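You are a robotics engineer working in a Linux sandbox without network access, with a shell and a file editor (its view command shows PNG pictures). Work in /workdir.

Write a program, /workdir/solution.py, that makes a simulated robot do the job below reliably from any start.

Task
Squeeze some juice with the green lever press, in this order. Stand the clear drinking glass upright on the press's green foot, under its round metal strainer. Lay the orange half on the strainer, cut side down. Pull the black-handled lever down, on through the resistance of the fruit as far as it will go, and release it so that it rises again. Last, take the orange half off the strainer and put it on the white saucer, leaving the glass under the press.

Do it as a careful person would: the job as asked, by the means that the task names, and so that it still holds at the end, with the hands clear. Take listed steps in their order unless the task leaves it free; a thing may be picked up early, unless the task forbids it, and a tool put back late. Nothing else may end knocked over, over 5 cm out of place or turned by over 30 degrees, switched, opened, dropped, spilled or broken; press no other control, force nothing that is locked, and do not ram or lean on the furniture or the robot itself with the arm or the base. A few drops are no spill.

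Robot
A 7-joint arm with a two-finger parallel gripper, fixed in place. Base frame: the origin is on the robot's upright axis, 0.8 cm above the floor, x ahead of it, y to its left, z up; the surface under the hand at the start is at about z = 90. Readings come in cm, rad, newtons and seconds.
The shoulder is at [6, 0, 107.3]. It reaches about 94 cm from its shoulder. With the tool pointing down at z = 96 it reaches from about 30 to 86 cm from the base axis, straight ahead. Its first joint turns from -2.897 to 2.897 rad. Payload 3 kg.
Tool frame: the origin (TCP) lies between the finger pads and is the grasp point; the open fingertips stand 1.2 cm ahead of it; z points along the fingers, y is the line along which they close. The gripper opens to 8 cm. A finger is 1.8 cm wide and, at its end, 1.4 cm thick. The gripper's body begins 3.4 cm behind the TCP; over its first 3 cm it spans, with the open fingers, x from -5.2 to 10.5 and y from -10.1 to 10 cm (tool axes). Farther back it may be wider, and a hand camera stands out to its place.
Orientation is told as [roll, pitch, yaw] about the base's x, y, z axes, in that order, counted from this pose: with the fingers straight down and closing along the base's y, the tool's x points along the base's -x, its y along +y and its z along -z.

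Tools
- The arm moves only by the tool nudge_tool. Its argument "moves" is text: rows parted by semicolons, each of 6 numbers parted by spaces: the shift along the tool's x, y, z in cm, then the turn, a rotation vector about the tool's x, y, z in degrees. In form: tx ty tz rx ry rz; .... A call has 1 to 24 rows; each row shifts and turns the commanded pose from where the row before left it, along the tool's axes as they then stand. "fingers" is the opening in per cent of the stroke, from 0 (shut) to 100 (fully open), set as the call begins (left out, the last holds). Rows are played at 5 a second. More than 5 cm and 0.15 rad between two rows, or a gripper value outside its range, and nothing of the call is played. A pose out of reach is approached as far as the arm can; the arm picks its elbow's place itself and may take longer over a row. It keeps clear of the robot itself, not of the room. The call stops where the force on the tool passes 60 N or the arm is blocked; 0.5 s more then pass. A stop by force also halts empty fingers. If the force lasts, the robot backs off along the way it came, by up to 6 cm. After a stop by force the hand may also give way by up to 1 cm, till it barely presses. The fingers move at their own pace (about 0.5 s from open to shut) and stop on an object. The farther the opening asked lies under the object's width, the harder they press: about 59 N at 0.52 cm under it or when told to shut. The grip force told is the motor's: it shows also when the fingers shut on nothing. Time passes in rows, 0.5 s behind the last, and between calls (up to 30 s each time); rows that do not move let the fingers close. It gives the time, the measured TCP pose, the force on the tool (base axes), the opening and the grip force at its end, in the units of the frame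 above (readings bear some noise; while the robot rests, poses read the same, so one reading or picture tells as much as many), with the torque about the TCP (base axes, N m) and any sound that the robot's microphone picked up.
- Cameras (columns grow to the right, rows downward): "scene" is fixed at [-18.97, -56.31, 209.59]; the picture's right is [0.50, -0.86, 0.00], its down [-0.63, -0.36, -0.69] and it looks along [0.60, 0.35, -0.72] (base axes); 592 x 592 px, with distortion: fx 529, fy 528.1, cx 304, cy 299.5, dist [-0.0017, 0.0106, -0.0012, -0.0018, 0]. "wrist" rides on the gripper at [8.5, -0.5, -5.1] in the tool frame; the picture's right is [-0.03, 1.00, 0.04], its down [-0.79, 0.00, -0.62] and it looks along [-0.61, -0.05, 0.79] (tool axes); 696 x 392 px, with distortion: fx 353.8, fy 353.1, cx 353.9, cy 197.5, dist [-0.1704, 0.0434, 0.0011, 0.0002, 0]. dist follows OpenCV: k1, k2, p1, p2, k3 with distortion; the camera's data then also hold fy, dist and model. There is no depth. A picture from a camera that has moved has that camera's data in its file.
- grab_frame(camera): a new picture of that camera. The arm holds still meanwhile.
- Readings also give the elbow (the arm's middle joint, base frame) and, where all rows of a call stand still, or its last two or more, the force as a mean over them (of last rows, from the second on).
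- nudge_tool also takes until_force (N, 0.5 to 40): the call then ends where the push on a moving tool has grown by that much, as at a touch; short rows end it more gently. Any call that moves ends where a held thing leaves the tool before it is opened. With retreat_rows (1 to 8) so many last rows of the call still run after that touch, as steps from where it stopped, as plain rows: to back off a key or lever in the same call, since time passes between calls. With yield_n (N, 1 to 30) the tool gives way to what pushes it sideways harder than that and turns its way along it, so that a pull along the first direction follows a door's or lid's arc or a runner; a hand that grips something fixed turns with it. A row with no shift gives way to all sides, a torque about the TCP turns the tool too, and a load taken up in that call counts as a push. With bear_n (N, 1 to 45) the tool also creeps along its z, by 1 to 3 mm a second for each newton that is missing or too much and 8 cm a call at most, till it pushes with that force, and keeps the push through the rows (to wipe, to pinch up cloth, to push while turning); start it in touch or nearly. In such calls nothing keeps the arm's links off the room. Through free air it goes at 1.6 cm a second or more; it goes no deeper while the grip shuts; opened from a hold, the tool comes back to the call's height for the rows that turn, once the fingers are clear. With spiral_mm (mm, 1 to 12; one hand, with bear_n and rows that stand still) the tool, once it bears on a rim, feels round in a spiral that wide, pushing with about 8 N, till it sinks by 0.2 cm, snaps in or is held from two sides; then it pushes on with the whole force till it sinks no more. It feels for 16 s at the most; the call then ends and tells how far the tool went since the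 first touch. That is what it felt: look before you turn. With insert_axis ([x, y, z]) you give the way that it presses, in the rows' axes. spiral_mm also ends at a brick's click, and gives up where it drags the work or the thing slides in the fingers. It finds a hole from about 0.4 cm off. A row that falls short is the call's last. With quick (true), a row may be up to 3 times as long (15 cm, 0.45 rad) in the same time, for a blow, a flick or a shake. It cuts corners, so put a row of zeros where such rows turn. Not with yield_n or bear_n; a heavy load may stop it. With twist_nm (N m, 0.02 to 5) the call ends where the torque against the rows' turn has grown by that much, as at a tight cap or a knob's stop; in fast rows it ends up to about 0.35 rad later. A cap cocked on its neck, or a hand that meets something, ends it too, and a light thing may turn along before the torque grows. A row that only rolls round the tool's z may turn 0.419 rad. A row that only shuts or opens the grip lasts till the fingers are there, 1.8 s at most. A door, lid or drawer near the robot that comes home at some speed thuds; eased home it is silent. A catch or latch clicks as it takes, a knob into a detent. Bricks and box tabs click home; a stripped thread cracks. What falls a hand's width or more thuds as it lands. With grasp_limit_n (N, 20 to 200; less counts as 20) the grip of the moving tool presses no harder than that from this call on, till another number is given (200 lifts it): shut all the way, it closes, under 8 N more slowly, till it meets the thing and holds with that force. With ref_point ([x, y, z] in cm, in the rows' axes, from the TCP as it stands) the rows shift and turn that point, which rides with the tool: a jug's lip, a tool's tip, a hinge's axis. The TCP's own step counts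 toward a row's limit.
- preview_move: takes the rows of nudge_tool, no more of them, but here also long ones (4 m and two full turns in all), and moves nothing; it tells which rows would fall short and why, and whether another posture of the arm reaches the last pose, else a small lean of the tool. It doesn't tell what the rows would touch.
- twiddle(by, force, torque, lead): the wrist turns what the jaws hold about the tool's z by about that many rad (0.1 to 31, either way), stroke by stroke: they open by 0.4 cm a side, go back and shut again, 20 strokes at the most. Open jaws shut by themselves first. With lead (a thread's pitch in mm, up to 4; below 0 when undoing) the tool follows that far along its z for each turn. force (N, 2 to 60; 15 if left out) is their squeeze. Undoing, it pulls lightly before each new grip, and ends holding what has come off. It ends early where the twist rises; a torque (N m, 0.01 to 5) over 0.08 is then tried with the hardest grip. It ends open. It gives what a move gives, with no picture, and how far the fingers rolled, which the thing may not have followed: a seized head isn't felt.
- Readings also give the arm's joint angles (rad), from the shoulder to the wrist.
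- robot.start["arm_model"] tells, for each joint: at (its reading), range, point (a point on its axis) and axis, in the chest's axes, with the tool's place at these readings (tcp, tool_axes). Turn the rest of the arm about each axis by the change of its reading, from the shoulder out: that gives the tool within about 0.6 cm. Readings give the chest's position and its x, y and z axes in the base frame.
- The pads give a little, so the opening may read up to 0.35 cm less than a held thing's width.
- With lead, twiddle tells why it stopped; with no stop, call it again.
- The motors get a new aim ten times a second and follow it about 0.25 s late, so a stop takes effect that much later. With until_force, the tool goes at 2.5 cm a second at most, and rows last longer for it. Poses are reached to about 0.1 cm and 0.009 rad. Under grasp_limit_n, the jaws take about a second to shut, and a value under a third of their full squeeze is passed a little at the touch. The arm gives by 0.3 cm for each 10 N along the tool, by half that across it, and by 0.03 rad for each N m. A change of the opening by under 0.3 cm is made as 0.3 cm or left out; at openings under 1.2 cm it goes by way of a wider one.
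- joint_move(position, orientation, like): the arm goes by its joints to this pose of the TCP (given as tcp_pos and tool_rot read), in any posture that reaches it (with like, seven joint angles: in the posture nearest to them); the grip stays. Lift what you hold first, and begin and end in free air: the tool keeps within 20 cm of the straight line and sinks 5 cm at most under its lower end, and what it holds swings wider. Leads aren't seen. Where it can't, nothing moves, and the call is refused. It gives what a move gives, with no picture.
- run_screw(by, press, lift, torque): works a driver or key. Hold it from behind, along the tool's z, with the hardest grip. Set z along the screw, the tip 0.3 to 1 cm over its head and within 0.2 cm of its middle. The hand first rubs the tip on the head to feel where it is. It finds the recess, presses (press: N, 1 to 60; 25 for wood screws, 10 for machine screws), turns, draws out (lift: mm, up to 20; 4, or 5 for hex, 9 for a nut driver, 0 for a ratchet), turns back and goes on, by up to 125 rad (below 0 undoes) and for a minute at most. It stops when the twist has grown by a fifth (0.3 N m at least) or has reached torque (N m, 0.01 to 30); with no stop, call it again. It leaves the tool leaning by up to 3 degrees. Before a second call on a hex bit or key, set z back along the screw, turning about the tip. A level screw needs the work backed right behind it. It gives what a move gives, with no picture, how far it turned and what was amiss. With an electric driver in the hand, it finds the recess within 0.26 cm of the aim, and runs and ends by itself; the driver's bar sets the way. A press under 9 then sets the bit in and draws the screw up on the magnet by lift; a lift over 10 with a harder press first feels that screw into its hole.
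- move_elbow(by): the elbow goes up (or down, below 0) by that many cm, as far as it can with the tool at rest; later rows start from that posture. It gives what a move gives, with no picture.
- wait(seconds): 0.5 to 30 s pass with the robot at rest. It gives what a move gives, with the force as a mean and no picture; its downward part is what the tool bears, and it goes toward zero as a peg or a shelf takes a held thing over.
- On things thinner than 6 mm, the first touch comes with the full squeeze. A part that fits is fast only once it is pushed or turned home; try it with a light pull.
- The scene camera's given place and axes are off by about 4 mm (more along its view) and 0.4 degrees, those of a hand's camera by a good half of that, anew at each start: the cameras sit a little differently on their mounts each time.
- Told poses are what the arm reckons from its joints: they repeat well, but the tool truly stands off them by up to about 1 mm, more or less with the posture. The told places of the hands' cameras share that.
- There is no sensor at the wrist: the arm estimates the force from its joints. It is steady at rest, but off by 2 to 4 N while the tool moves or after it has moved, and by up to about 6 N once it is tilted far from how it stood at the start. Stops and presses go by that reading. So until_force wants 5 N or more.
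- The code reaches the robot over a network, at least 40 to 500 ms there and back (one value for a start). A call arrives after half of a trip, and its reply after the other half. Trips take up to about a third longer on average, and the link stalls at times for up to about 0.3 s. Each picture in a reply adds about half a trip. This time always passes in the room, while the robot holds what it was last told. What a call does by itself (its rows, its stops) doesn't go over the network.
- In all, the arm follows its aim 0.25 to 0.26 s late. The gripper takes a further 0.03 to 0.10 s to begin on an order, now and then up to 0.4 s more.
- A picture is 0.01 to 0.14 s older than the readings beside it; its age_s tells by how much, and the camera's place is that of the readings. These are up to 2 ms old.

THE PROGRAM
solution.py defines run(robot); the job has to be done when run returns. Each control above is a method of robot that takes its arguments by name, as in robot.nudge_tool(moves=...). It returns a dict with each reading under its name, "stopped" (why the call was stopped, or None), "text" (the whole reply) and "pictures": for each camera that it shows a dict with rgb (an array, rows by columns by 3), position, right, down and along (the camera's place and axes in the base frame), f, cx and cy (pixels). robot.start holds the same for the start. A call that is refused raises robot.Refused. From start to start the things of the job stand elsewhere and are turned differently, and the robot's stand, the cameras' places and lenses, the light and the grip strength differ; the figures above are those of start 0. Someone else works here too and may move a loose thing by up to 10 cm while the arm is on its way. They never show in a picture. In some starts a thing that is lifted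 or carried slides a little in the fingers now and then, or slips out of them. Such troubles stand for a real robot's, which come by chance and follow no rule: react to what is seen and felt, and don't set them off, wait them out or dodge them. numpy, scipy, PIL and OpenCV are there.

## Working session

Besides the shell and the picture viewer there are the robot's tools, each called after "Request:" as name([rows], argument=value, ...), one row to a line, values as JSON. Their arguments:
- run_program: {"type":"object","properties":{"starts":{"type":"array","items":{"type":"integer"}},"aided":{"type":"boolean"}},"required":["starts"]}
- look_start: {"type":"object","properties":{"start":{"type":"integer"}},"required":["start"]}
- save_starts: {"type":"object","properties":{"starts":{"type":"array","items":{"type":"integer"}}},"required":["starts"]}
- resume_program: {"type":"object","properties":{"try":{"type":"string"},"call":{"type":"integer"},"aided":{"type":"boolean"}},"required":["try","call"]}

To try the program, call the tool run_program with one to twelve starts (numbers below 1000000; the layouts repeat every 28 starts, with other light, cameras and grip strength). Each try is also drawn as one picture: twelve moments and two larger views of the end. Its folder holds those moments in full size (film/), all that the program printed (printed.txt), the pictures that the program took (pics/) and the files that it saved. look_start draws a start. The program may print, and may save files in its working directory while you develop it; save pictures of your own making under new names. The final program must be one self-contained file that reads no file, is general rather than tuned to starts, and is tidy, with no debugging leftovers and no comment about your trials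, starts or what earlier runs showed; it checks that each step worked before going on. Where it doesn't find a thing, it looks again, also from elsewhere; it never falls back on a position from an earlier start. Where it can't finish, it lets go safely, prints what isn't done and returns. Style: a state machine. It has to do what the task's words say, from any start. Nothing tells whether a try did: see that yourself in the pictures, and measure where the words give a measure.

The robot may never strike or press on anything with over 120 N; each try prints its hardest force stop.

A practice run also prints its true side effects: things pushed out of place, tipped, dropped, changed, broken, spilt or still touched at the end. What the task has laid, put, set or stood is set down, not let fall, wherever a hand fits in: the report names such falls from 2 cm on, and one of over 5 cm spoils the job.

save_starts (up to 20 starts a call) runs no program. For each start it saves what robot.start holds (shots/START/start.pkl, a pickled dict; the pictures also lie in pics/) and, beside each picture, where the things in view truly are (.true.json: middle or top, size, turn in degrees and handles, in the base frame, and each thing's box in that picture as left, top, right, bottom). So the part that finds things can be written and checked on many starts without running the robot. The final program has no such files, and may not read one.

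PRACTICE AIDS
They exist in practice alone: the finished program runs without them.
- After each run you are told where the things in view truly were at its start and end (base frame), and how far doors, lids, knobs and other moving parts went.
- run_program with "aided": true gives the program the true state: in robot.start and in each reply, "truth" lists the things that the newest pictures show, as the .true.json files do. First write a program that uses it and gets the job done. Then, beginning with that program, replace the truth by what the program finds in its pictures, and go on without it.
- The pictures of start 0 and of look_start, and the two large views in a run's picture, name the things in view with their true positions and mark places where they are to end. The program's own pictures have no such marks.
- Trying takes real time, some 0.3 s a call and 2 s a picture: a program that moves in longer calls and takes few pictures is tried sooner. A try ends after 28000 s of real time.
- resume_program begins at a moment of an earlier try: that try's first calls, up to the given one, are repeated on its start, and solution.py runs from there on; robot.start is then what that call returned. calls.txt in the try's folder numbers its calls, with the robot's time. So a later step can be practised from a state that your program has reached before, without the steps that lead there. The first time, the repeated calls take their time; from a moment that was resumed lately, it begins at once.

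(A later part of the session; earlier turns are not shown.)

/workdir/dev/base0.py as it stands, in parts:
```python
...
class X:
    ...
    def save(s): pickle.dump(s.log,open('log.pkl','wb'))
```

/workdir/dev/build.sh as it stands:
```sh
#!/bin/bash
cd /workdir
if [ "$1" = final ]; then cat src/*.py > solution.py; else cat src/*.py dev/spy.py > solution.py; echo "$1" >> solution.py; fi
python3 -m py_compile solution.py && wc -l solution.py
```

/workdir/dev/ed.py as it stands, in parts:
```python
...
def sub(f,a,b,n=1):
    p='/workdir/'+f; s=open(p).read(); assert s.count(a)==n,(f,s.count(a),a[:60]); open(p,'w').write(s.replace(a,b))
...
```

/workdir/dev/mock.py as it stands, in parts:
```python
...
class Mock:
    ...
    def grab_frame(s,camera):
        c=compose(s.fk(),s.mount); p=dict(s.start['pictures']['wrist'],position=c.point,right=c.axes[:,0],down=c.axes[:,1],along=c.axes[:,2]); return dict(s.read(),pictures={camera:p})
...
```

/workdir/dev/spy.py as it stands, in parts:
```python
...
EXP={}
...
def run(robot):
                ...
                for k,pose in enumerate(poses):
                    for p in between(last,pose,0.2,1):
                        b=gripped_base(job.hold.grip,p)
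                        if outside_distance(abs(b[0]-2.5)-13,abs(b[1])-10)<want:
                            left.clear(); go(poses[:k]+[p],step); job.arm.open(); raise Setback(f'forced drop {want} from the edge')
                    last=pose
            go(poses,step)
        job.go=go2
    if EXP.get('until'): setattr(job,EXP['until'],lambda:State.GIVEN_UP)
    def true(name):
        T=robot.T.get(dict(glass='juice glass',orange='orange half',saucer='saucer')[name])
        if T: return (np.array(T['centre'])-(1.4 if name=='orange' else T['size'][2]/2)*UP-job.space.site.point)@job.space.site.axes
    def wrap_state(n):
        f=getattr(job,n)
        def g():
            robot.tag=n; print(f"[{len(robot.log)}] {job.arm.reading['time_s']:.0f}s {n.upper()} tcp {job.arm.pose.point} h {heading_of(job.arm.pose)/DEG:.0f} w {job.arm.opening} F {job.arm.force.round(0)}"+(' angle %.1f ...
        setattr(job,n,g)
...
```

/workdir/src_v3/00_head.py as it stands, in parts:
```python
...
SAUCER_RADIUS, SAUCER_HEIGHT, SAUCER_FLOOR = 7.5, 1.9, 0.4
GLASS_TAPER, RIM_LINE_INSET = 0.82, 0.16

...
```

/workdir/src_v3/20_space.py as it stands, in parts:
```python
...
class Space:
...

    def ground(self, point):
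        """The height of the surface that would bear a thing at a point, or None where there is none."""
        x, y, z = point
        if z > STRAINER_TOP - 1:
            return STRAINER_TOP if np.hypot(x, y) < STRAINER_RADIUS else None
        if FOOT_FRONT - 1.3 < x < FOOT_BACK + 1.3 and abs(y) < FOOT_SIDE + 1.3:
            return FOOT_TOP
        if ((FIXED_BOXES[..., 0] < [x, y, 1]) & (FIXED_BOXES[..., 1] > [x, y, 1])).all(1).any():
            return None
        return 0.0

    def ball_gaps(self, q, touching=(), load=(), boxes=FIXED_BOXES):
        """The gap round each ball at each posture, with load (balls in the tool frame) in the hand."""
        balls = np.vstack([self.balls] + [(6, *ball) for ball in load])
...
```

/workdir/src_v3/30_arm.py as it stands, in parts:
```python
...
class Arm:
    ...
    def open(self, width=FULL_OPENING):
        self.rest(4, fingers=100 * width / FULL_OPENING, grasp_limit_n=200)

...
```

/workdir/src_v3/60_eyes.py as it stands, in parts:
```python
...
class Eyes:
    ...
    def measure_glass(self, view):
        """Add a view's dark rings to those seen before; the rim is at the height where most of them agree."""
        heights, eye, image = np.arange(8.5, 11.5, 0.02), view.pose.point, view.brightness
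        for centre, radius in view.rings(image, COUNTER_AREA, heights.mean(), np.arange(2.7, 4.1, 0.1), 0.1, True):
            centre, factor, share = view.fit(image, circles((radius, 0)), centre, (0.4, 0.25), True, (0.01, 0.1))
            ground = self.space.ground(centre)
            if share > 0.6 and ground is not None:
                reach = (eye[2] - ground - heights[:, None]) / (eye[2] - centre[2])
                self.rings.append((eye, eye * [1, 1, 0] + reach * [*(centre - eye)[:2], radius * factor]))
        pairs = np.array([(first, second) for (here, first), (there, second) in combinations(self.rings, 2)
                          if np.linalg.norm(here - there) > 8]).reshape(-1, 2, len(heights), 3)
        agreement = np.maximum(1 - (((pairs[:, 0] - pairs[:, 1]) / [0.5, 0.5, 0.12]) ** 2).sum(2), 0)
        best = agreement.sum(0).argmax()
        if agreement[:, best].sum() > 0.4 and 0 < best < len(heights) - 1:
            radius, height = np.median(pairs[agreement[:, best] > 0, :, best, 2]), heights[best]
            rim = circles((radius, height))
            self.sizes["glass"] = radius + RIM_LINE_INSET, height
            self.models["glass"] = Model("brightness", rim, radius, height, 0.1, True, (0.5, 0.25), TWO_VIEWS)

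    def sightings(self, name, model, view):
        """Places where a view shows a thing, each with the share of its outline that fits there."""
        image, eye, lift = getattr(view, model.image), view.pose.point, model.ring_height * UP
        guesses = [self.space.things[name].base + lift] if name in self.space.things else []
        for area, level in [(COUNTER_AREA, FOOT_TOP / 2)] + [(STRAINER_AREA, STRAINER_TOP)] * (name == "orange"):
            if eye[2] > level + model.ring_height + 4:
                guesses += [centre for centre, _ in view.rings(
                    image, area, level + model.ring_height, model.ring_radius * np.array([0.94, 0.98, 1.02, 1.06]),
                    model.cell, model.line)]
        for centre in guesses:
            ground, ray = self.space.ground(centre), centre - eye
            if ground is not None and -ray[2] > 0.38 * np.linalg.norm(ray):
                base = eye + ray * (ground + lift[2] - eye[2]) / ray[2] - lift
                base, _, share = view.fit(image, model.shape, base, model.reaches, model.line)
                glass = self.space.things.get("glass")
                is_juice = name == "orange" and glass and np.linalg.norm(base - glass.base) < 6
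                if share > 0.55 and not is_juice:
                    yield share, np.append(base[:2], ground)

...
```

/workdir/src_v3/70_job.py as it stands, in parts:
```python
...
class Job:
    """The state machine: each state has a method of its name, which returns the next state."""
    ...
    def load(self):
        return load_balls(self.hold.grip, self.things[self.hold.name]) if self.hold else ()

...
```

```bash
cd /workdir && for d in 017_start31 018_start35 018_start36 030_start115 025_start102 030_start111; do echo == $d; grep -B3 -A2 -E '^(SERVE|LOAD)_ORANGE: ' runs/$d/out.txt | cut -c1-150; grep -E 'find (orange|saucer)' runs/$d/out.txt | tail -2 | cut -c1-150; done
```

```text
== 017_start31
   [426] grasp orange tilt 23 6.15 23.3 [-0.06  0.06 21.95]
[427] 655s SERVE_ORANGE tcp [-0.16  0.08 23.56] h -10 w 6.15 F [-0. -0.  2.]
   STOP nudge_tool 664.4 stopped: the held thing left the tool (forced) [0.8, 0.9, 3.9]
SERVE_ORANGE: stopped: the held thing left the tool (forced)
[428] 664s RECOVER tcp [-0.22  0.12 26.71] h -10 w 0.0 F [1. 0. 4.]
[431] 671s SURVEY tcp [-9.07  1.66 36.5 ] h -10 w 8.0 F [0. 0. 1.]
--
[458] 711s SERVE_ORANGE tcp [-1.47 -2.64 23.57] h -0 w 6.12 F [ 2. -2.  2.]
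   STOP nudge_tool 715.8 stopped in row 5: the held thing left the tool; the commanded pose is now t [0.4, -1.5, 2.8]
   SOUND 715.8 thud, thud
SERVE_ORANGE: stopped in row 5: the held thing left the tool; the commanded pose is now the measured one
[460] 716s RECOVER tcp [-9.72 -2.67 27.94] h -0 w 4.09 F [-1. -1.  3.]
   SOUND 717.8 thud, thud
   [562] find saucer [1.0, 1.0, 1.0, 0.99, 0.91, 0, 0, 1.0, 1.0, 1.0] [ 1.62 18.    0.  ] err [-0.52 -0.1  -0.3 ]
   [562] find orange [0, 0, 0, 0, 0, 0, 0, 0, 0, 0] MISSED true [-159.15  117.37  -88.95]
== 018_start35
   [128] grasp orange tilt 23 6.07 25.1 [-0.14  0.07 21.79]
[129] 207s SERVE_ORANGE tcp [-0.27  0.19 23.59] h -0 w 6.07 F [ 1. -1.  3.]
   STOP nudge_tool 209.3 stopped in row 3: the held thing left the tool; the commanded pose is now t [1.6, -1.0, 1.9]
SERVE_ORANGE: stopped in row 3: the held thing left the tool; the commanded pose is now the measured one
[130] 209s RECOVER tcp [-0.26  0.17 26.62] h -0 w 5.74 F [ 1. -2.  2.]
[133] 215s SURVEY tcp [-9.26  0.28 36.55] h -0 w 7.96 F [ 1. -1.  2.]
   [158] find saucer [1.0, 1.0, 1.0, 1.0, 0.94] [-5.54 18.98  0.  ] err [-0.19 -0.28 -0.06]
   [158] find orange [0, 0, 0, 0, 0.8] [-0.42  0.25 21.5 ] err [-0.21 -0.11 -0.01]
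== 018_start36
[166] 332s SERVE_ORANGE tcp [-0.05 -0.02 23.58] h -0 w 6.03 F [1. 2. 3.]
   STOP nudge_tool 336.3 stopped in row 4: the held thing left the tool; the commanded pose is now t [0.9, 1.6, 0.8]
   SOUND 336.3 thud, thud
SERVE_ORANGE: stopped in row 4: the held thing left the tool; the commanded pose is now the measured one
[168] 336s RECOVER tcp [-6.68 -0.04 27.7 ] h -0 w 5.42 F [1. 2. 1.]
   SOUND 338.3 thud, thud
   [268] find saucer [1.0, 1.0, 0.84, 1.0, 0.63, 0, 0.8, 1.0, 0.72, 1.0] [ 3.79 22.85  0.  ] err [-0.42 -0.31 -0.01]
   [268] find orange [0, 0, 0, 0, 0, 0, 0, 0, 0, 0] MISSED true [-25.06 135.93 -89.24]
== 030_start115
[132] 226s SERVE_ORANGE tcp [-0.21  0.08 23.62] h -0 w 6.11 F [-2. -0.  0.]
   STOP nudge_tool 230.3 stopped in row 10: the held thing left the tool; the commanded pose is now  [-1.2, -0.1, -1.5]
   SOUND 230.3 thud
SERVE_ORANGE: stopped in row 10: the held thing left the tool; the commanded pose is now the measured one
[134] 230s RECOVER tcp [-17.44   2.55  25.6 ] h 5 w 3.97 F [-1.  1. -2.]
   SOUND 232.6 thud, thud
   [286] find saucer [1.0, 1.0, 0, 1.0, 0.62, 0, 0, 1.0, 1.0, 1.0] [ 1.74 18.06  0.  ]
   [286] find orange [0, 0, 0, 0, 0, 0, 0, 0, 0, 0]
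== 025_start102
   [117] grasp orange tilt 23 5.97 26.2 None
[118] 171s LOAD_ORANGE tcp [-22.42  20.39   2.07] h -0 w 5.97 F [-0. -0.  0.]
   STOP nudge_tool 173.6 stopped in row 3: the held thing left the tool; the commanded pose is now t [-0.7, -0.3, 1.3]
LOAD_ORANGE: stopped in row 3: the held thing left the tool; the commanded pose is now the measured one
[119] 174s RECOVER tcp [-22.42  20.35   5.16] h -0 w 0.0 F [-1. -0.  1.]
[122] 179s SURVEY tcp [-29.43  20.34  18.14] h -0 w 7.97 F [ 1.  2. -0.]
   [142] find saucer [1.0, 1.0, 1.0, 1.0] [-1.71 21.9   0.  ]
   [142] find orange [0.96, 0, 0.94, 0.91] [-22.54  20.04   0.  ]
== 030_start111
   [164] grasp orange tilt 23 6.12 21.5 None
[165] 281s LOAD_ORANGE tcp [-20.49  19.02   2.08] h 10 w 6.12 F [ 1. -1. -1.]
   STOP nudge_tool 283.2 stopped in row 3: the held thing left the tool; the commanded pose is now t [1.2, -1.6, -1.9]
LOAD_ORANGE: stopped in row 3: the held thing left the tool; the commanded pose is now the measured one
[166] 283s RECOVER tcp [-20.52  18.99   5.05] h 10 w 5.94 F [ 1. -2. -2.]
[169] 290s SURVEY tcp [-27.48  17.81  18.03] h 10 w 7.93 F [ 0. -1. -0.]
   [190] find saucer [1.0, 1.0, 0.98, 1.0] [-5.56 18.27  0.  ]
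   [190] find orange [0.9, 0, 0, 0.89] [-20.35  19.26   0.  ]
```

```bash
cd /workdir && cat dev/ed.py | head -20 && python3 - <<'EOF'
import sys; sys.path.insert(0,'dev')
from ed import *
sub('20_space.py','''    def ground(self, point):
        """The height of the surface that would bear a thing at a point, or None where there is none."""
''','''    def ground(self, name, point):
        """The height at which a thing would rest at a point, or None where it could not."""
''')
sub('20_space.py','''            return None
        return 0.0
''','''            return None
        if name == "orange" and "saucer" in self.things:
            return np.interp(np.linalg.norm([x, y] - self.things["saucer"].base[:2]), *ORANGE_ON_SAUCER)
        return 0.0
''')
sub('00_head.py','''GLASS_TAPER, RIM''','''ORANGE_ON_SAUCER = (2, 7, 10.3, 10.8), (0.9, SAUCER_HEIGHT, 1.1, 0)  # so far from its middle, so high
GLASS_TAPER, RIM''')
sub('60_eyes.py','ground = self.space.ground(centre)','ground = self.space.ground("glass", centre)')
sub('60_eyes.py','self.space.ground(centre), centre - eye','self.space.ground(name, centre), centre - eye')
EOF
grep -n "ground(" src/*.py dev/*.py | head; dev/build.sh "EXP=dict(drop='serve_orange',row=[6,8,10,12])"
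```

```text
import re
def sub(f,a,b,n=1):
    p='/workdir/'+f; s=open(p).read(); assert s.count(a)==n,(f,s.count(a),a[:60]); open(p,'w').write(s.replace(a,b))
def func(f,name,new):
    p='/workdir/'+f; s=open(p).read()
    m=re.search(r'^( *)def '+name+r'\(.*\n(?:(?:\1 .*)?\n)*',s,re.M); assert m,name
    old=m.group(0); tail=old[len(old.rstrip('\n')):]
    open(p,'w').write(s[:m.start()]+(new.strip('\n')+tail if new.strip() else '')+s[m.end():])
src/20_space.py:143:    def ground(self, point):
src/60_eyes.py:71:            ground = self.space.ground(centre)
src/60_eyes.py:95:            ground, ray = self.space.ground(centre), centre - eye
dev/mock.py:45:                b=p.point+p.axes@s.off; b[2]=s.sp.ground(b) or 0; s.T[s.held]=s.T[s.held]._replace(base=b); s.held=None
1550 solution.pyTraceback (most recent call last):
  File "<stdin>", line 3, in <module>
  File "/workdir/dev/ed.py", line 3, in sub
    p='/workdir/'+f; s=open(p).read(); assert s.count(a)==n,(f,s.count(a),a[:60]); open(p,'w').write(s.replace(a,b))
                       ~~~~^^^
FileNotFoundError: [Errno 2] No such file or directory: '/workdir/20_space.py'
```

Request:
run_program(starts=[4,7,11], aided=true)

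```text
start 4: the program ran to its end; ended at 1093 s after 561 calls; force stops 0; side effects: orange half was dropped, not set down; picture: runs/033_start4/film.png
truly, at the start (base frame, cm): juice glass middle [51.6, 32.1, 95.4], turned 9.0 degrees; foot of the orange press top [39.5, 44.9, 91.8], turned -139.0 degrees; orange half middle [10.7, 45.5, 91.8]; press strainer top [39.5, 44.9, 111.8], turned -139.0 degrees; orange press lever middle [42.2, 47.3, 131.9], turned to -0.0 degrees (shut 0.0, open 68.0); saucer middle [25.8, 60.9, 91.3], turned 71.0 degrees; carbonator clamp lever middle [67.5, 19.0, 125.5], turned to 0.0 degrees (shut 0.0, open 60.0); gas cylinder valve middle [78.7, 16.9, 122.0], turned to 0.0 degrees (shut 0.0, open 90.0); table water bottle middle [66.7, -13.5, 100.3], turned -57.0 degrees; farm milk bottle middle [72.6, -17.8, 98.8], turned -49.0 degrees; gas key middle [65.3, 25.7, 101.4], slid to -0.0 (shut 0.0, open 0.4)
truly, at the end (base frame, cm): orange half middle [20.6, 67.1, 93.3]; orange press lever middle [42.2, 47.3, 131.9], turned to -0.0 degrees (shut 0.0, open 68.0); saucer middle [25.8, 60.8, 91.3], turned 71.0 degrees; nut mill run key middle [12.2, 69.6, 105.4], slid to -0.0 (shut 0.0, open 0.4); nut butter mill power switch middle [1.6, 80.2, 96.2], turned to -25.0 degrees (shut -25.0, open 25.0); nut hopper lid middle [16.6, 83.4, 144.9], turned to -0.0 degrees (shut 0.0, open 100.0)
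truly, parts that move: orange press lever turns from 0 (shut) to 68 (open) degrees: -0 at the start, -0 to 65.9 on the way, -0 at the end; carbonator clamp lever turns from 0 (shut) to 60 (open) degrees: 0 at the start, 0 to 0 on the way, 0 at the end; gas cylinder valve turns from 0 (shut) to 90 (open) degrees: 0 at the start, 0 to 0 on the way, 0 at the end; gas key slides from 0 (shut) to 4 (open) mm: -0 at the start, -0 to -0 on the way, -0 at the end; nut mill run key slides from 0 (shut) to 4 (open) mm: -0 at the start, -0 to -0 on the way, -0 at the end; nut hopper lid turns from 0 (shut) to 100 (open) degrees: -0 at the start, -0 to -0 on the way, -0 at the end; nut butter mill power switch turns from -25 (shut) to 25 (open) degrees: -25 at the start, -25 to -25 on the way, -25 at the end; top label drawer slides from 0 (shut) to 400 (open) mm: 0 at the start, 0 to 0 on the way, 0 at the end
_ORANGE: stopped: the held thing left the tool (forced)
TAKE_ORANGE: the orange is not to be seen where it was
TAKE_ORANGE: the orange is not to be seen where it was
TAKE_ORANGE: the orange is not to be seen where it was
TAKE_ORANGE: the orange is not to be seen where it was
TAKE_ORANGE: the orange is not to be seen where it was
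TAKE_ORANGE: the orange is not to be seen where it was
TAKE_ORANGE: the orange is not to be seen where it was
TAKE_ORANGE: the orange is not to be seen where it was
TAKE_ORANGE: the orange is not to be seen where it was
Not done: putting the orange half on the saucer.

start 7: the program ran to its end; ended at 311 s after 192 calls; force stops 0; side effects: orange half was dropped, not set down; orange half was let fall 19 cm into its place; picture: runs/033_start7/film.png
truly, at the start (base frame, cm): juice glass middle [38.5, 29.1, 94.2], turned -27.0 degrees; foot of the orange press top [50.3, 41.6, 90.4], turned -140.0 degrees; orange half middle [19.6, 43.3, 90.4]; press strainer top [50.3, 41.6, 110.5], turned -140.0 degrees; orange press lever middle [53.0, 43.9, 130.6], turned to -0.0 degrees (shut 0.0, open 68.0); saucer middle [34.0, 53.0, 90.0], turned 40.0 degrees; carbonator clamp lever middle [77.5, 14.8, 124.1], turned to 0.0 degrees (shut 0.0, open 60.0); table water bottle middle [71.4, -17.6, 99.0], turned -30.0 degrees; gas cylinder valve middle [88.7, 12.4, 120.7], turned to 0.0 degrees (shut 0.0, open 90.0); farm milk bottle middle [81.5, -22.1, 97.5], turned -50.0 degrees
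truly, at the end (base frame, cm): juice glass middle [50.0, 41.0, 95.6], turned -57.0 degrees; orange half middle [33.2, 53.5, 90.8]; press strainer top [50.3, 41.6, 110.5], turned -140.0 degrees; orange press lever middle [53.0, 43.9, 130.6], turned to -0.0 degrees (shut 0.0, open 68.0); saucer middle [33.4, 53.8, 90.0], turned 40.0 degrees; nut mill run key middle [23.7, 67.0, 104.0], slid to -0.0 (shut 0.0, open 0.4); carbonator clamp lever middle [77.5, 14.8, 124.1], turned to 0.0 degrees (shut 0.0, open 60.0); gas key middle [75.5, 21.6, 100.0], slid to -0.0 (shut 0.0, open 0.4)
truly, parts that move: orange press lever turns from 0 (shut) to 68 (open) degrees: -0 at the start, -0 to 66.6 on the way, -0 at the end; carbonator clamp lever turns from 0 (shut) to 60 (open) degrees: 0 at the start, 0 to 0 on the way, 0 at the end; gas cylinder valve turns from 0 (shut) to 90 (open) degrees: 0 at the start, 0 to 0 on the way, 0 at the end; gas key slides from 0 (shut) to 4 (open) mm: -0 at the start, -0 to -0 on the way, -0 at the end; nut mill run key slides from 0 (shut) to 4 (open) mm: -0 at the start, -0 to -0 on the way, -0 at the end; nut hopper lid turns from 0 (shut) to 100 (open) degrees: -0 at the start, -0 to -0 on the way, -0 at the end; nut butter mill power switch turns from -25 (shut) to 25 (open) degrees: -25 at the start, -25 to -25 on the way, -25 at the end; top label drawer slides from 0 (shut) to 400 (open) mm: 0 at the start, 0 to 0 on the way, 0 at the end
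SERVE_ORANGE: stopped: the held thing left the tool (forced)
Done: the juice is in the glass under the press, and the orange half is on the saucer.

start 11: the program ran to its end; ended at 1042 s after 574 calls; force stops 0; side effects: orange half was dropped, not set down; picture: runs/033_start11/film.png
truly, at the start (base frame, cm): juice glass middle [63.1, 41.4, 95.5], turned 38.0 degrees; foot of the orange press top [32.3, 65.1, 92.2], turned -89.0 degrees; orange half middle [12.2, 43.9, 92.2]; press strainer top [32.3, 65.1, 112.3], turned -89.0 degrees; orange press lever middle [32.2, 68.7, 132.4], turned to -0.0 degrees (shut 0.0, open 68.0); saucer middle [13.1, 70.7, 91.8], turned -83.0 degrees
truly, at the end (base frame, cm): juice glass middle [32.3, 64.5, 96.9], turned 49.0 degrees; orange half middle [25.4, 87.3, 93.0]; press strainer top [32.3, 65.1, 112.3], turned -89.0 degrees; orange press lever middle [32.2, 68.7, 132.4], turned to -0.0 degrees (shut 0.0, open 68.0); saucer middle [12.6, 71.1, 91.8], turned -81.0 degrees; nut hopper lid middle [-11.9, 72.2, 145.3], turned to -0.0 degrees (shut 0.0, open 100.0); nut mill run key middle [-4.1, 59.9, 105.8], slid to -0.0 (shut 0.0, open 0.4)
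truly, parts that move: orange press lever turns from 0 (shut) to 68 (open) degrees: -0 at the start, -0 to 66 on the way, -0 at the end; carbonator clamp lever turns from 0 (shut) to 60 (open) degrees: 0 at the start, 0 to 0 on the way, 0 at the end; nut mill run key slides from 0 (shut) to 4 (open) mm: -0 at the start, -0 to -0 on the way, -0 at the end; nut butter mill power switch turns from -25 (shut) to 25 (open) degrees: -25 at the start, -25 to -25 on the way, -25 at the end; nut hopper lid turns from 0 (shut) to 100 (open) degrees: -0 at the start, -0 to -0 on the way, -0 at the end; gas key slides from 0 (shut) to 4 (open) mm: -0 at the start, -0 to -0 on the way, -0 at the end; gas cylinder valve turns from 0 (shut) to 90 (open) degrees: 0 at the start, 0 to 0 on the way, 0 at the end; top label drawer slides from 0 (shut) to 400 (open) mm: 0 at the start, 0 to 0 on the way, 0 at the end
SERVE_ORANGE: stopped: the held thing left the tool (forced)
TAKE_ORANGE: the hand cannot get at the orange
TAKE_ORANGE: the hand cannot get at the orange
TAKE_ORANGE: the hand cannot get at the orange
TAKE_ORANGE: the hand cannot get at the orange
TAKE_ORANGE: the hand cannot get at the orange
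TAKE_ORANGE: the hand cannot get at the orange
TAKE_ORANGE: the hand cannot get at the orange
TAKE_ORANGE: the hand cannot get at the orange
TAKE_ORANGE: the hand cannot get at the orange
Not done: putting the orange half on the saucer.
```

```bash
cd /workdir && python3 - <<'EOF'
import sys; sys.path.insert(0,'dev')
from ed import *
sub('src/20_space.py','''    def ground(self, point):
        """The height of the surface that would bear a thing at a point, or None where there is none."""
''','''    def ground(self, name, point):
        """The height at which a thing would rest at a point, or None where it could not."""
''')
sub('src/20_space.py','''            return None
        return 0.0
''','''            return None
        if name == "orange" and "saucer" in self.things:
            return np.interp(np.linalg.norm([x, y] - self.things["saucer"].base[:2]), *ORANGE_ON_SAUCER)
        return 0.0
''')
sub('src/00_head.py','''GLASS_TAPER, RIM''','''ORANGE_ON_SAUCER = (2, 7, 10.3, 10.8), (0.9, SAUCER_HEIGHT, 1.1, 0)  # so far from its middle, so high
GLASS_TAPER, RIM''')
sub('src/60_eyes.py','ground = self.space.ground(centre)','ground = self.space.ground("glass", centre)')
sub('src/60_eyes.py','self.space.ground(centre), centre - eye','self.space.ground(name, centre), centre - eye')
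sub('dev/mock.py','s.sp.ground(b)','s.sp.ground("glass",b)')
sub('dev/spy.py','''    if EXP.get('until')''','''    if EXP.get('squeezed'): job.squeezed=job.pulled=True; job.set_down_by_hand.add('glass')
    if EXP.get('until')''')
EOF
dev/build.sh "EXP=dict(squeezed=1)"; grep -n "" runs/032_start11/calls.txt | sed -n 128,142p | cut -c1-100; grep RECOVER runs/033_start4/out.txt | head -1;  grep -n "grab" runs/033_start4/calls.txt | sed -n 14,24p | cut -c1-100; grep -n "grab" runs/032_start4/calls.txt | sed -n 14,24p | cut -c1-100
```

```text
1554 solution.py
128:128 222.7 s nudge_tool
129:129 225.1 s nudge_tool
130:130 226.8 s nudge_tool
131:131 228.3 s nudge_tool
132:132 229.3 s nudge_tool
133:133 230.8 s nudge_tool
134:134 233.1 s nudge_tool
135:135 234.9 s nudge_tool
136:136 236.1 s joint_move
137:137 237.1 s joint_move
138:138 238.4 s joint_move
139:139 239.2 s nudge_tool
140:140 239.3 s grab_frame
141:141 240.7 s joint_move
142:142 241.8 s joint_move
[135] 280s RECOVER tcp [-0.09  8.96 25.45] h -0 w 7.98 F [-0. -2. -0.]
122:122 255.8 s grab_frame
128:128 264.2 s grab_frame
130:130 266.9 s grab_frame
142:142 291.7 s grab_frame
148:148 299.4 s grab_frame
153:153 308.8 s grab_frame
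157:157 313.8 s grab_frame
161:161 325.8 s grab_frame
164:164 335.8 s grab_frame
168:168 346.0 s grab_frame
172:172 357.4 s grab_frame
119:119 246.9 s grab_frame
124:124 253.6 s grab_frame
126:126 256.2 s grab_frame
139:139 281.8 s grab_frame
144:144 288.4 s grab_frame
150:150 298.0 s grab_frame
155:155 304.2 s grab_frame
160:160 315.9 s grab_frame
162:162 319.1 s grab_frame
164:164 327.7 s grab_frame
180:180 358.7 s grab_frame
```

Request:
resume_program(try="032_start11", call=135, aided=true)

```text
start 11: the program crashed; ended at 235 s after 0 calls; force stops 0; side effects: orange half was dropped, not set down; orange half was let fall 20 cm into its place; picture: runs/034_start11/film.png
truly, at the start (base frame, cm): juice glass middle [63.1, 41.4, 95.5], turned 38.0 degrees; foot of the orange press top [32.3, 65.1, 92.2], turned -89.0 degrees; orange half middle [12.2, 43.9, 92.2]; press strainer top [32.3, 65.1, 112.3], turned -89.0 degrees; orange press lever middle [32.2, 68.7, 132.4], turned to -0.0 degrees (shut 0.0, open 68.0); saucer middle [13.1, 70.7, 91.8], turned -83.0 degrees
truly, at the end (base frame, cm): juice glass middle [32.4, 64.4, 96.9], turned 48.0 degrees; orange half middle [6.4, 68.2, 94.1]; press strainer top [32.3, 65.1, 112.3], turned -89.0 degrees; orange press lever middle [32.2, 68.7, 132.4], turned to -0.0 degrees (shut 0.0, open 68.0); saucer middle [12.8, 70.6, 91.8], turned -89.0 degrees; nut mill run key middle [-4.1, 59.9, 105.8], slid to -0.0 (shut 0.0, open 0.4); nut hopper lid middle [-11.9, 72.2, 145.3], turned to -0.0 degrees (shut 0.0, open 100.0)
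truly, parts that move: orange press lever turns from 0 (shut) to 68 (open) degrees: -0 at the start, -0 to 66 on the way, -0 at the end; carbonator clamp lever turns from 0 (shut) to 60 (open) degrees: 0 at the start, 0 to 0 on the way, 0 at the end; nut mill run key slides from 0 (shut) to 4 (open) mm: -0 at the start, -0 to -0 on the way, -0 at the end; nut butter mill power switch turns from -25 (shut) to 25 (open) degrees: -25 at the start, -25 to -25 on the way, -25 at the end; nut hopper lid turns from 0 (shut) to 100 (open) degrees: -0 at the start, -0 to -0 on the way, -0 at the end; gas key slides from 0 (shut) to 4 (open) mm: -0 at the start, -0 to -0 on the way, -0 at the end; gas cylinder valve turns from 0 (shut) to 90 (open) degrees: 0 at the start, 0 to 0 on the way, 0 at the end; top label drawer slides from 0 (shut) to 400 (open) mm: 0 at the start, 0 to 0 on the way, 0 at the end
Traceback (most recent call last):
  File "solution.py", line 1503, in run
    job=Job(robot)
  File "solution.py", line 1020, in __init__
    relative(reading_pose(start), picture_pose(start["pictures"]["wrist"])))
                                               ~~~~~~~~~~~~~~~~~^^^^^^^^^
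KeyError: 'wrist'
```

Request:
resume_program(try="032_start4", call=134, aided=true)

```text
start 4: the program crashed; ended at 276 s after 0 calls; force stops 0; side effects: orange half was dropped, not set down; orange half was let fall 22 cm into its place; picture: runs/035_start4/film.png
truly, at the start (base frame, cm): juice glass middle [51.6, 32.1, 95.4], turned 9.0 degrees; foot of the orange press top [39.5, 44.9, 91.8], turned -139.0 degrees; orange half middle [10.7, 45.5, 91.8]; press strainer top [39.5, 44.9, 111.8], turned -139.0 degrees; orange press lever middle [42.2, 47.3, 131.9], turned to -0.0 degrees (shut 0.0, open 68.0); saucer middle [25.8, 60.9, 91.3], turned 71.0 degrees; carbonator clamp lever middle [67.5, 19.0, 125.5], turned to 0.0 degrees (shut 0.0, open 60.0); gas cylinder valve middle [78.7, 16.9, 122.0], turned to 0.0 degrees (shut 0.0, open 90.0); table water bottle middle [66.7, -13.5, 100.3], turned -57.0 degrees; farm milk bottle middle [72.6, -17.8, 98.8], turned -49.0 degrees; gas key middle [65.3, 25.7, 101.4], slid to -0.0 (shut 0.0, open 0.4)
truly, at the end (base frame, cm): juice glass middle [44.0, 40.1, 96.8], turned 76.0 degrees; foot of the orange press top [39.5, 44.9, 91.8], turned -139.0 degrees; orange half middle [26.2, 55.8, 93.3]; press strainer top [39.5, 44.9, 111.8], turned -139.0 degrees; orange press lever middle [42.2, 47.3, 131.9], turned to -0.0 degrees (shut 0.0, open 68.0); saucer middle [23.7, 63.7, 91.3], turned 75.0 degrees; nut mill run key middle [12.2, 69.6, 105.4], slid to -0.0 (shut 0.0, open 0.4); nut hopper lid middle [16.6, 83.4, 144.9], turned to -0.0 degrees (shut 0.0, open 100.0)
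truly, parts that move: orange press lever turns from 0 (shut) to 68 (open) degrees: -0 at the start, -0 to 65.9 on the way, -0 at the end; carbonator clamp lever turns from 0 (shut) to 60 (open) degrees: 0 at the start, 0 to 0 on the way, 0 at the end; gas cylinder valve turns from 0 (shut) to 90 (open) degrees: 0 at the start, 0 to 0 on the way, 0 at the end; gas key slides from 0 (shut) to 4 (open) mm: -0 at the start, -0 to -0 on the way, -0 at the end; nut mill run key slides from 0 (shut) to 4 (open) mm: -0 at the start, -0 to -0 on the way, -0 at the end; nut hopper lid turns from 0 (shut) to 100 (open) degrees: -0 at the start, -0 to -0 on the way, -0 at the end; nut butter mill power switch turns from -25 (shut) to 25 (open) degrees: -25 at the start, -25 to -25 on the way, -25 at the end; top label drawer slides from 0 (shut) to 400 (open) mm: 0 at the start, 0 to 0 on the way, 0 at the end
Traceback (most recent call last):
  File "solution.py", line 1503, in run
    job=Job(robot)
  File "solution.py", line 1020, in __init__
    relative(reading_pose(start), picture_pose(start["pictures"]["wrist"])))
                                               ~~~~~~~~~~~~~~~~~^^^^^^^^^
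KeyError: 'wrist'
```

Request:
resume_program(try="033_start4", call=138, aided=true)

```text
start 4: the program crashed; ended at 287 s after 0 calls; force stops 0; side effects: orange half was dropped, not set down; picture: runs/036_start4/film.png
truly, at the start (base frame, cm): juice glass middle [51.6, 32.1, 95.4], turned 9.0 degrees; foot of the orange press top [39.5, 44.9, 91.8], turned -139.0 degrees; orange half middle [10.7, 45.5, 91.8]; press strainer top [39.5, 44.9, 111.8], turned -139.0 degrees; orange press lever middle [42.2, 47.3, 131.9], turned to -0.0 degrees (shut 0.0, open 68.0); saucer middle [25.8, 60.9, 91.3], turned 71.0 degrees; carbonator clamp lever middle [67.5, 19.0, 125.5], turned to 0.0 degrees (shut 0.0, open 60.0); gas cylinder valve middle [78.7, 16.9, 122.0], turned to 0.0 degrees (shut 0.0, open 90.0); table water bottle middle [66.7, -13.5, 100.3], turned -57.0 degrees; farm milk bottle middle [72.6, -17.8, 98.8], turned -49.0 degrees; gas key middle [65.3, 25.7, 101.4], slid to -0.0 (shut 0.0, open 0.4)
truly, at the end (base frame, cm): juice glass middle [40.0, 44.1, 96.8], turned 69.0 degrees; orange half middle [20.6, 67.1, 93.3]; press strainer top [39.5, 44.9, 111.8], turned -139.0 degrees; orange press lever middle [42.2, 47.3, 131.9], turned to -0.0 degrees (shut 0.0, open 68.0); saucer middle [25.8, 60.8, 91.3], turned 71.0 degrees; nut mill run key middle [12.2, 69.6, 105.4], slid to -0.0 (shut 0.0, open 0.4); nut hopper lid middle [16.6, 83.4, 144.9], turned to -0.0 degrees (shut 0.0, open 100.0)
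truly, parts that move: orange press lever turns from 0 (shut) to 68 (open) degrees: -0 at the start, -0 to 65.9 on the way, -0 at the end; carbonator clamp lever turns from 0 (shut) to 60 (open) degrees: 0 at the start, 0 to 0 on the way, 0 at the end; gas cylinder valve turns from 0 (shut) to 90 (open) degrees: 0 at the start, 0 to 0 on the way, 0 at the end; gas key slides from 0 (shut) to 4 (open) mm: -0 at the start, -0 to -0 on the way, -0 at the end; nut mill run key slides from 0 (shut) to 4 (open) mm: -0 at the start, -0 to -0 on the way, -0 at the end; nut hopper lid turns from 0 (shut) to 100 (open) degrees: -0 at the start, -0 to -0 on the way, -0 at the end; nut butter mill power switch turns from -25 (shut) to 25 (open) degrees: -25 at the start, -25 to -25 on the way, -25 at the end; top label drawer slides from 0 (shut) to 400 (open) mm: 0 at the start, 0 to 0 on the way, 0 at the end
Traceback (most recent call last):
  File "solution.py", line 1503, in run
    job=Job(robot)
  File "solution.py", line 1020, in __init__
    relative(reading_pose(start), picture_pose(start["pictures"]["wrist"])))
                                               ~~~~~~~~~~~~~~~~~^^^^^^^^^
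KeyError: 'wrist'
```

```bash
cd /workdir && python3 - <<'EOF'
import sys; sys.path.insert(0,'dev')
from ed import *
sub('dev/spy.py','''    job=Job(robot)
''','''    if 'wrist' not in robot.start['pictures']: robot.start=dict(robot.start,pictures=robot.grab_frame(camera='wrist')['pictures'])
    job=Job(robot)
''')
EOF
dev/build.sh "EXP=dict(squeezed=1)"
```

```text
1555 solution.py
```

Request:
resume_program(try="032_start11", call=135, aided=true)

```text
start 11: the program ran to its end; ended at 326 s after 63 calls; force stops 0; side effects: none; picture: runs/037_start11/film.png
truly, at the start (base frame, cm): juice glass middle [63.1, 41.4, 95.5], turned 38.0 degrees; foot of the orange press top [32.3, 65.1, 92.2], turned -89.0 degrees; orange half middle [12.2, 43.9, 92.2]; press strainer top [32.3, 65.1, 112.3], turned -89.0 degrees; orange press lever middle [32.2, 68.7, 132.4], turned to -0.0 degrees (shut 0.0, open 68.0); saucer middle [13.1, 70.7, 91.8], turned -83.0 degrees
truly, at the end (base frame, cm): juice glass middle [32.4, 64.4, 96.9], turned 48.0 degrees; orange half middle [12.7, 70.2, 92.6]; press strainer top [32.3, 65.1, 112.3], turned -89.0 degrees; orange press lever middle [32.2, 68.7, 132.4], turned to -0.0 degrees (shut 0.0, open 68.0); saucer middle [12.8, 70.8, 91.8], turned -89.0 degrees; nut mill run key middle [-4.1, 59.9, 105.8], slid to -0.0 (shut 0.0, open 0.4); carbonator clamp lever middle [70.2, 69.9, 125.9], turned to 0.0 degrees (shut 0.0, open 60.0); gas key middle [63.6, 72.5, 101.8], slid to -0.0 (shut 0.0, open 0.4)
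truly, parts that move: orange press lever turns from 0 (shut) to 68 (open) degrees: -0 at the start, -0 to -0 on the way, -0 at the end; nut hopper lid turns from 0 (shut) to 100 (open) degrees: -0 at the start, -0 to -0 on the way, -0 at the end; nut mill run key slides from 0 (shut) to 4 (open) mm: -0 at the start, -0 to -0 on the way, -0 at the end; nut butter mill power switch turns from -25 (shut) to 25 (open) degrees: -25 at the start, -25 to -25 on the way, -25 at the end; gas key slides from 0 (shut) to 4 (open) mm: -0 at the start, -0 to -0 on the way, -0 at the end; carbonator clamp lever turns from 0 (shut) to 60 (open) degrees: 0 at the start, 0 to 0 on the way, 0 at the end; top label drawer slides from 0 (shut) to 400 (open) mm: 0 at the start, 0 to 0 on the way, 0 at the end; gas cylinder valve turns from 0 (shut) to 90 (open) degrees: 0 at the start, 0 to 0 on the way, 0 at the end
Done: the juice is in the glass under the press, and the orange half is on the saucer.
```

Request:
resume_program(try="032_start4", call=134, aided=true)

```text
start 4: the program ran to its end; ended at 424 s after 82 calls; force stops 0; side effects: none; picture: runs/038_start4/film.png
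truly, at the start (base frame, cm): juice glass middle [51.6, 32.1, 95.4], turned 9.0 degrees; foot of the orange press top [39.5, 44.9, 91.8], turned -139.0 degrees; orange half middle [10.7, 45.5, 91.8]; press strainer top [39.5, 44.9, 111.8], turned -139.0 degrees; orange press lever middle [42.2, 47.3, 131.9], turned to -0.0 degrees (shut 0.0, open 68.0); saucer middle [25.8, 60.9, 91.3], turned 71.0 degrees; carbonator clamp lever middle [67.5, 19.0, 125.5], turned to 0.0 degrees (shut 0.0, open 60.0); gas cylinder valve middle [78.7, 16.9, 122.0], turned to 0.0 degrees (shut 0.0, open 90.0); table water bottle middle [66.7, -13.5, 100.3], turned -57.0 degrees; farm milk bottle middle [72.6, -17.8, 98.8], turned -49.0 degrees; gas key middle [65.3, 25.7, 101.4], slid to -0.0 (shut 0.0, open 0.4)
truly, at the end (base frame, cm): juice glass middle [39.6, 44.4, 96.8], turned 76.0 degrees; orange half middle [23.2, 63.7, 92.2]; press strainer top [39.5, 44.9, 111.8], turned -139.0 degrees; orange press lever middle [42.2, 47.3, 131.9], turned to -0.0 degrees (shut 0.0, open 68.0); saucer middle [23.6, 63.8, 91.3], turned 75.0 degrees; nut mill run key middle [12.2, 69.6, 105.4], slid to -0.0 (shut 0.0, open 0.4); carbonator clamp lever middle [67.5, 19.0, 125.5], turned to 0.0 degrees (shut 0.0, open 60.0); gas key middle [65.3, 25.7, 101.4], slid to -0.0 (shut 0.0, open 0.4)
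truly, parts that move: orange press lever turns from 0 (shut) to 68 (open) degrees: -0 at the start, -0 to -0 on the way, -0 at the end; carbonator clamp lever turns from 0 (shut) to 60 (open) degrees: 0 at the start, 0 to 0 on the way, 0 at the end; gas cylinder valve turns from 0 (shut) to 90 (open) degrees: 0 at the start, 0 to 0 on the way, 0 at the end; gas key slides from 0 (shut) to 4 (open) mm: -0 at the start, -0 to -0 on the way, -0 at the end; nut mill run key slides from 0 (shut) to 4 (open) mm: -0 at the start, -0 to -0 on the way, -0 at the end; nut hopper lid turns from 0 (shut) to 100 (open) degrees: -0 at the start, -0 to -0 on the way, -0 at the end; nut butter mill power switch turns from -25 (shut) to 25 (open) degrees: -25 at the start, -25 to -25 on the way, -25 at the end; top label drawer slides from 0 (shut) to 400 (open) mm: 0 at the start, 0 to 0 on the way, 0 at the end
Done: the juice is in the glass under the press, and the orange half is on the saucer.
```

Request:
resume_program(try="033_start4", call=138, aided=true)

```text
start 4: the program ran to its end; ended at 1041 s after 415 calls; force stops 0; side effects: orange half was dropped, not set down; picture: runs/039_start4/film.png
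truly, at the start (base frame, cm): juice glass middle [51.6, 32.1, 95.4], turned 9.0 degrees; foot of the orange press top [39.5, 44.9, 91.8], turned -139.0 degrees; orange half middle [10.7, 45.5, 91.8]; press strainer top [39.5, 44.9, 111.8], turned -139.0 degrees; orange press lever middle [42.2, 47.3, 131.9], turned to -0.0 degrees (shut 0.0, open 68.0); saucer middle [25.8, 60.9, 91.3], turned 71.0 degrees; carbonator clamp lever middle [67.5, 19.0, 125.5], turned to 0.0 degrees (shut 0.0, open 60.0); gas cylinder valve middle [78.7, 16.9, 122.0], turned to 0.0 degrees (shut 0.0, open 90.0); table water bottle middle [66.7, -13.5, 100.3], turned -57.0 degrees; farm milk bottle middle [72.6, -17.8, 98.8], turned -49.0 degrees; gas key middle [65.3, 25.7, 101.4], slid to -0.0 (shut 0.0, open 0.4)
truly, at the end (base frame, cm): juice glass middle [40.0, 44.1, 96.8], turned 69.0 degrees; orange half middle [20.6, 67.1, 93.3]; orange press lever middle [42.2, 47.3, 131.9], turned to -0.0 degrees (shut 0.0, open 68.0); saucer middle [25.8, 60.8, 91.3], turned 71.0 degrees; nut mill run key middle [12.2, 69.6, 105.4], slid to -0.0 (shut 0.0, open 0.4); nut hopper lid middle [16.6, 83.4, 144.9], turned to -0.0 degrees (shut 0.0, open 100.0); nut butter mill power switch middle [1.6, 80.2, 96.2], turned to -25.0 degrees (shut -25.0, open 25.0)
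truly, parts that move: orange press lever turns from 0 (shut) to 68 (open) degrees: -0 at the start, -0 to -0 on the way, -0 at the end; carbonator clamp lever turns from 0 (shut) to 60 (open) degrees: 0 at the start, 0 to 0 on the way, 0 at the end; gas cylinder valve turns from 0 (shut) to 90 (open) degrees: 0 at the start, 0 to 0 on the way, 0 at the end; gas key slides from 0 (shut) to 4 (open) mm: -0 at the start, -0 to -0 on the way, -0 at the end; nut mill run key slides from 0 (shut) to 4 (open) mm: -0 at the start, -0 to -0 on the way, -0 at the end; nut hopper lid turns from 0 (shut) to 100 (open) degrees: -0 at the start, -0 to -0 on the way, -0 at the end; nut butter mill power switch turns from -25 (shut) to 25 (open) degrees: -25 at the start, -25 to -25 on the way, -25 at the end; top label drawer slides from 0 (shut) to 400 (open) mm: 0 at the start, 0 to 0 on the way, 0 at the end
TAKE_ORANGE: the orange is not to be seen where it was
TAKE_ORANGE: the orange is not to be seen where it was
TAKE_ORANGE: the orange is not to be seen where it was
TAKE_ORANGE: the orange is not to be seen where it was
TAKE_ORANGE: the orange is not to be seen where it was
TAKE_ORANGE: the orange is not to be seen where it was
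TAKE_ORANGE: the orange is not to be seen where it was
TAKE_ORANGE: the orange is not to be seen where it was
TAKE_ORANGE: the orange is not to be seen where it was
TAKE_ORANGE: the orange is not to be seen where it was
Not done: putting the orange half on the saucer.
```

```bash
cd /workdir && grep -v 'measure_glass\|find glass' runs/039_start4/out.txt | head -24 | cut -c1-160; python3 - <<'EOF'
import pickle,numpy as np
from PIL import Image
L=pickle.load(open(f'/workdir/runs/039_start4/log.pkl','rb'))
P=[r['pictures']['wrist']['rgb'] for n,t,r in L if n=='grab_frame' and t=='take_orange']
S=[r['pictures']['wrist']['rgb'] for n,t,r in L if n=='grab_frame' and t=='survey']
Image.fromarray(np.vstack([np.hstack([S[1],P[0]]),np.hstack(P[1:3])]).astype(np.uint8)).save('/workdir/v/a.png')
EOF
```

```text
[2] 287s FIND_PRESS tcp [ 28.24  47.02 128.64] h 41 w 7.98 F [-2. -0. -2.]
[10] 303s SURVEY tcp [-12.42  -7.9   46.75] h -1 w 7.98 F [-1. -0. -1.]
   [28] find saucer [0.93, 0.88, 0.78, 0.93] [-0.15 20.82  0.  ] err [-0.39 -0.14 -0.11]
   [28] find orange [0, 0.57, 0, 0, 0, 0.64, 0.93, 0] MISSED true [ 0.48 29.13  1.66]
   [33] find saucer [0.93, 0.88, 0.78, 0.93, 0.87] [-0.15 20.82  0.  ] err [-0.39 -0.15 -0.11]
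   [33] find orange [0, 0.57, 0, 0, 0, 0, 0.64, 0.93, 0, 0] MISSED true [ 0.48 29.13  1.66]
   [36] find saucer [0.93, 0.88, 0.78, 0.93, 0.87, 0] [-0.15 20.82  0.  ] err [-0.39 -0.14 -0.11]
   [36] find orange [0, 0.57, 0, 0, 0, 0, 0, 0.64, 0.88, 0, 0, 0] MISSED true [ 0.48 29.13  1.66]
   [41] find saucer [0.93, 0.88, 0.78, 0.93, 0.87, 0, 0] [-0.15 20.82  0.  ] err [-0.39 -0.15 -0.11]
   [41] find orange [0, 0.57, 0, 0, 0, 0, 0, 0.58, 0.64, 0.93, 0, 0, 0, 0.73] [-1.82 27.37  1.8 ] err [-2.3  -1.76  0.14]
[42] 363s TAKE_ORANGE tcp [-24.95 -11.99  33.  ] h 0 w 7.98 F [-1. -0.  0.]
   [48] track orange [0] MISSED true [ 0.48 29.13  1.66]
TAKE_ORANGE: the orange is not to be seen where it was
[50] 381s RECOVER tcp [-5.86 20.41 17.82] h 60 w 7.98 F [-1. -1. -0.]
[53] 388s SURVEY tcp [-9.39 14.41 30.79] h 60 w 7.98 F [-2. -0. -1.]
   [74] find saucer [0.93, 0.86, 0.88, 0.96] [-0.05 20.4   0.  ] err [-0.3  -0.56 -0.11]
   [74] find orange [0, 0.6, 0, 0, 0, 0.79, 0.84, 0] MISSED true [ 0.48 29.13  1.66]
   [79] find saucer [0.93, 0.86, 0.88, 0.96, 0.87] [-0.05 20.4   0.  ] err [-0.3  -0.56 -0.11]
   [79] find orange [0, 0.6, 0, 0, 0, 0.56, 0.8, 0.84, 0, 0] [-1.65 27.5   1.71] err [-2.13 -1.63  0.05]
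[80] 432s TAKE_ORANGE tcp [ -9.98 -17.95  32.97] h 0 w 7.98 F [-1. -0. -0.]
   [86] track orange [0] MISSED true [ 0.48 29.13  1.66]
TAKE_ORANGE: the orange is not to be seen where it was
[88] 452s RECOVER tcp [-5.69 20.6  17.76] h 60 w 7.98 F [-1. -1. -2.]
[91] 458s SURVEY tcp [-9.18 14.56 30.7 ] h 60 w 7.98 F [-0. -1. -1.]
```

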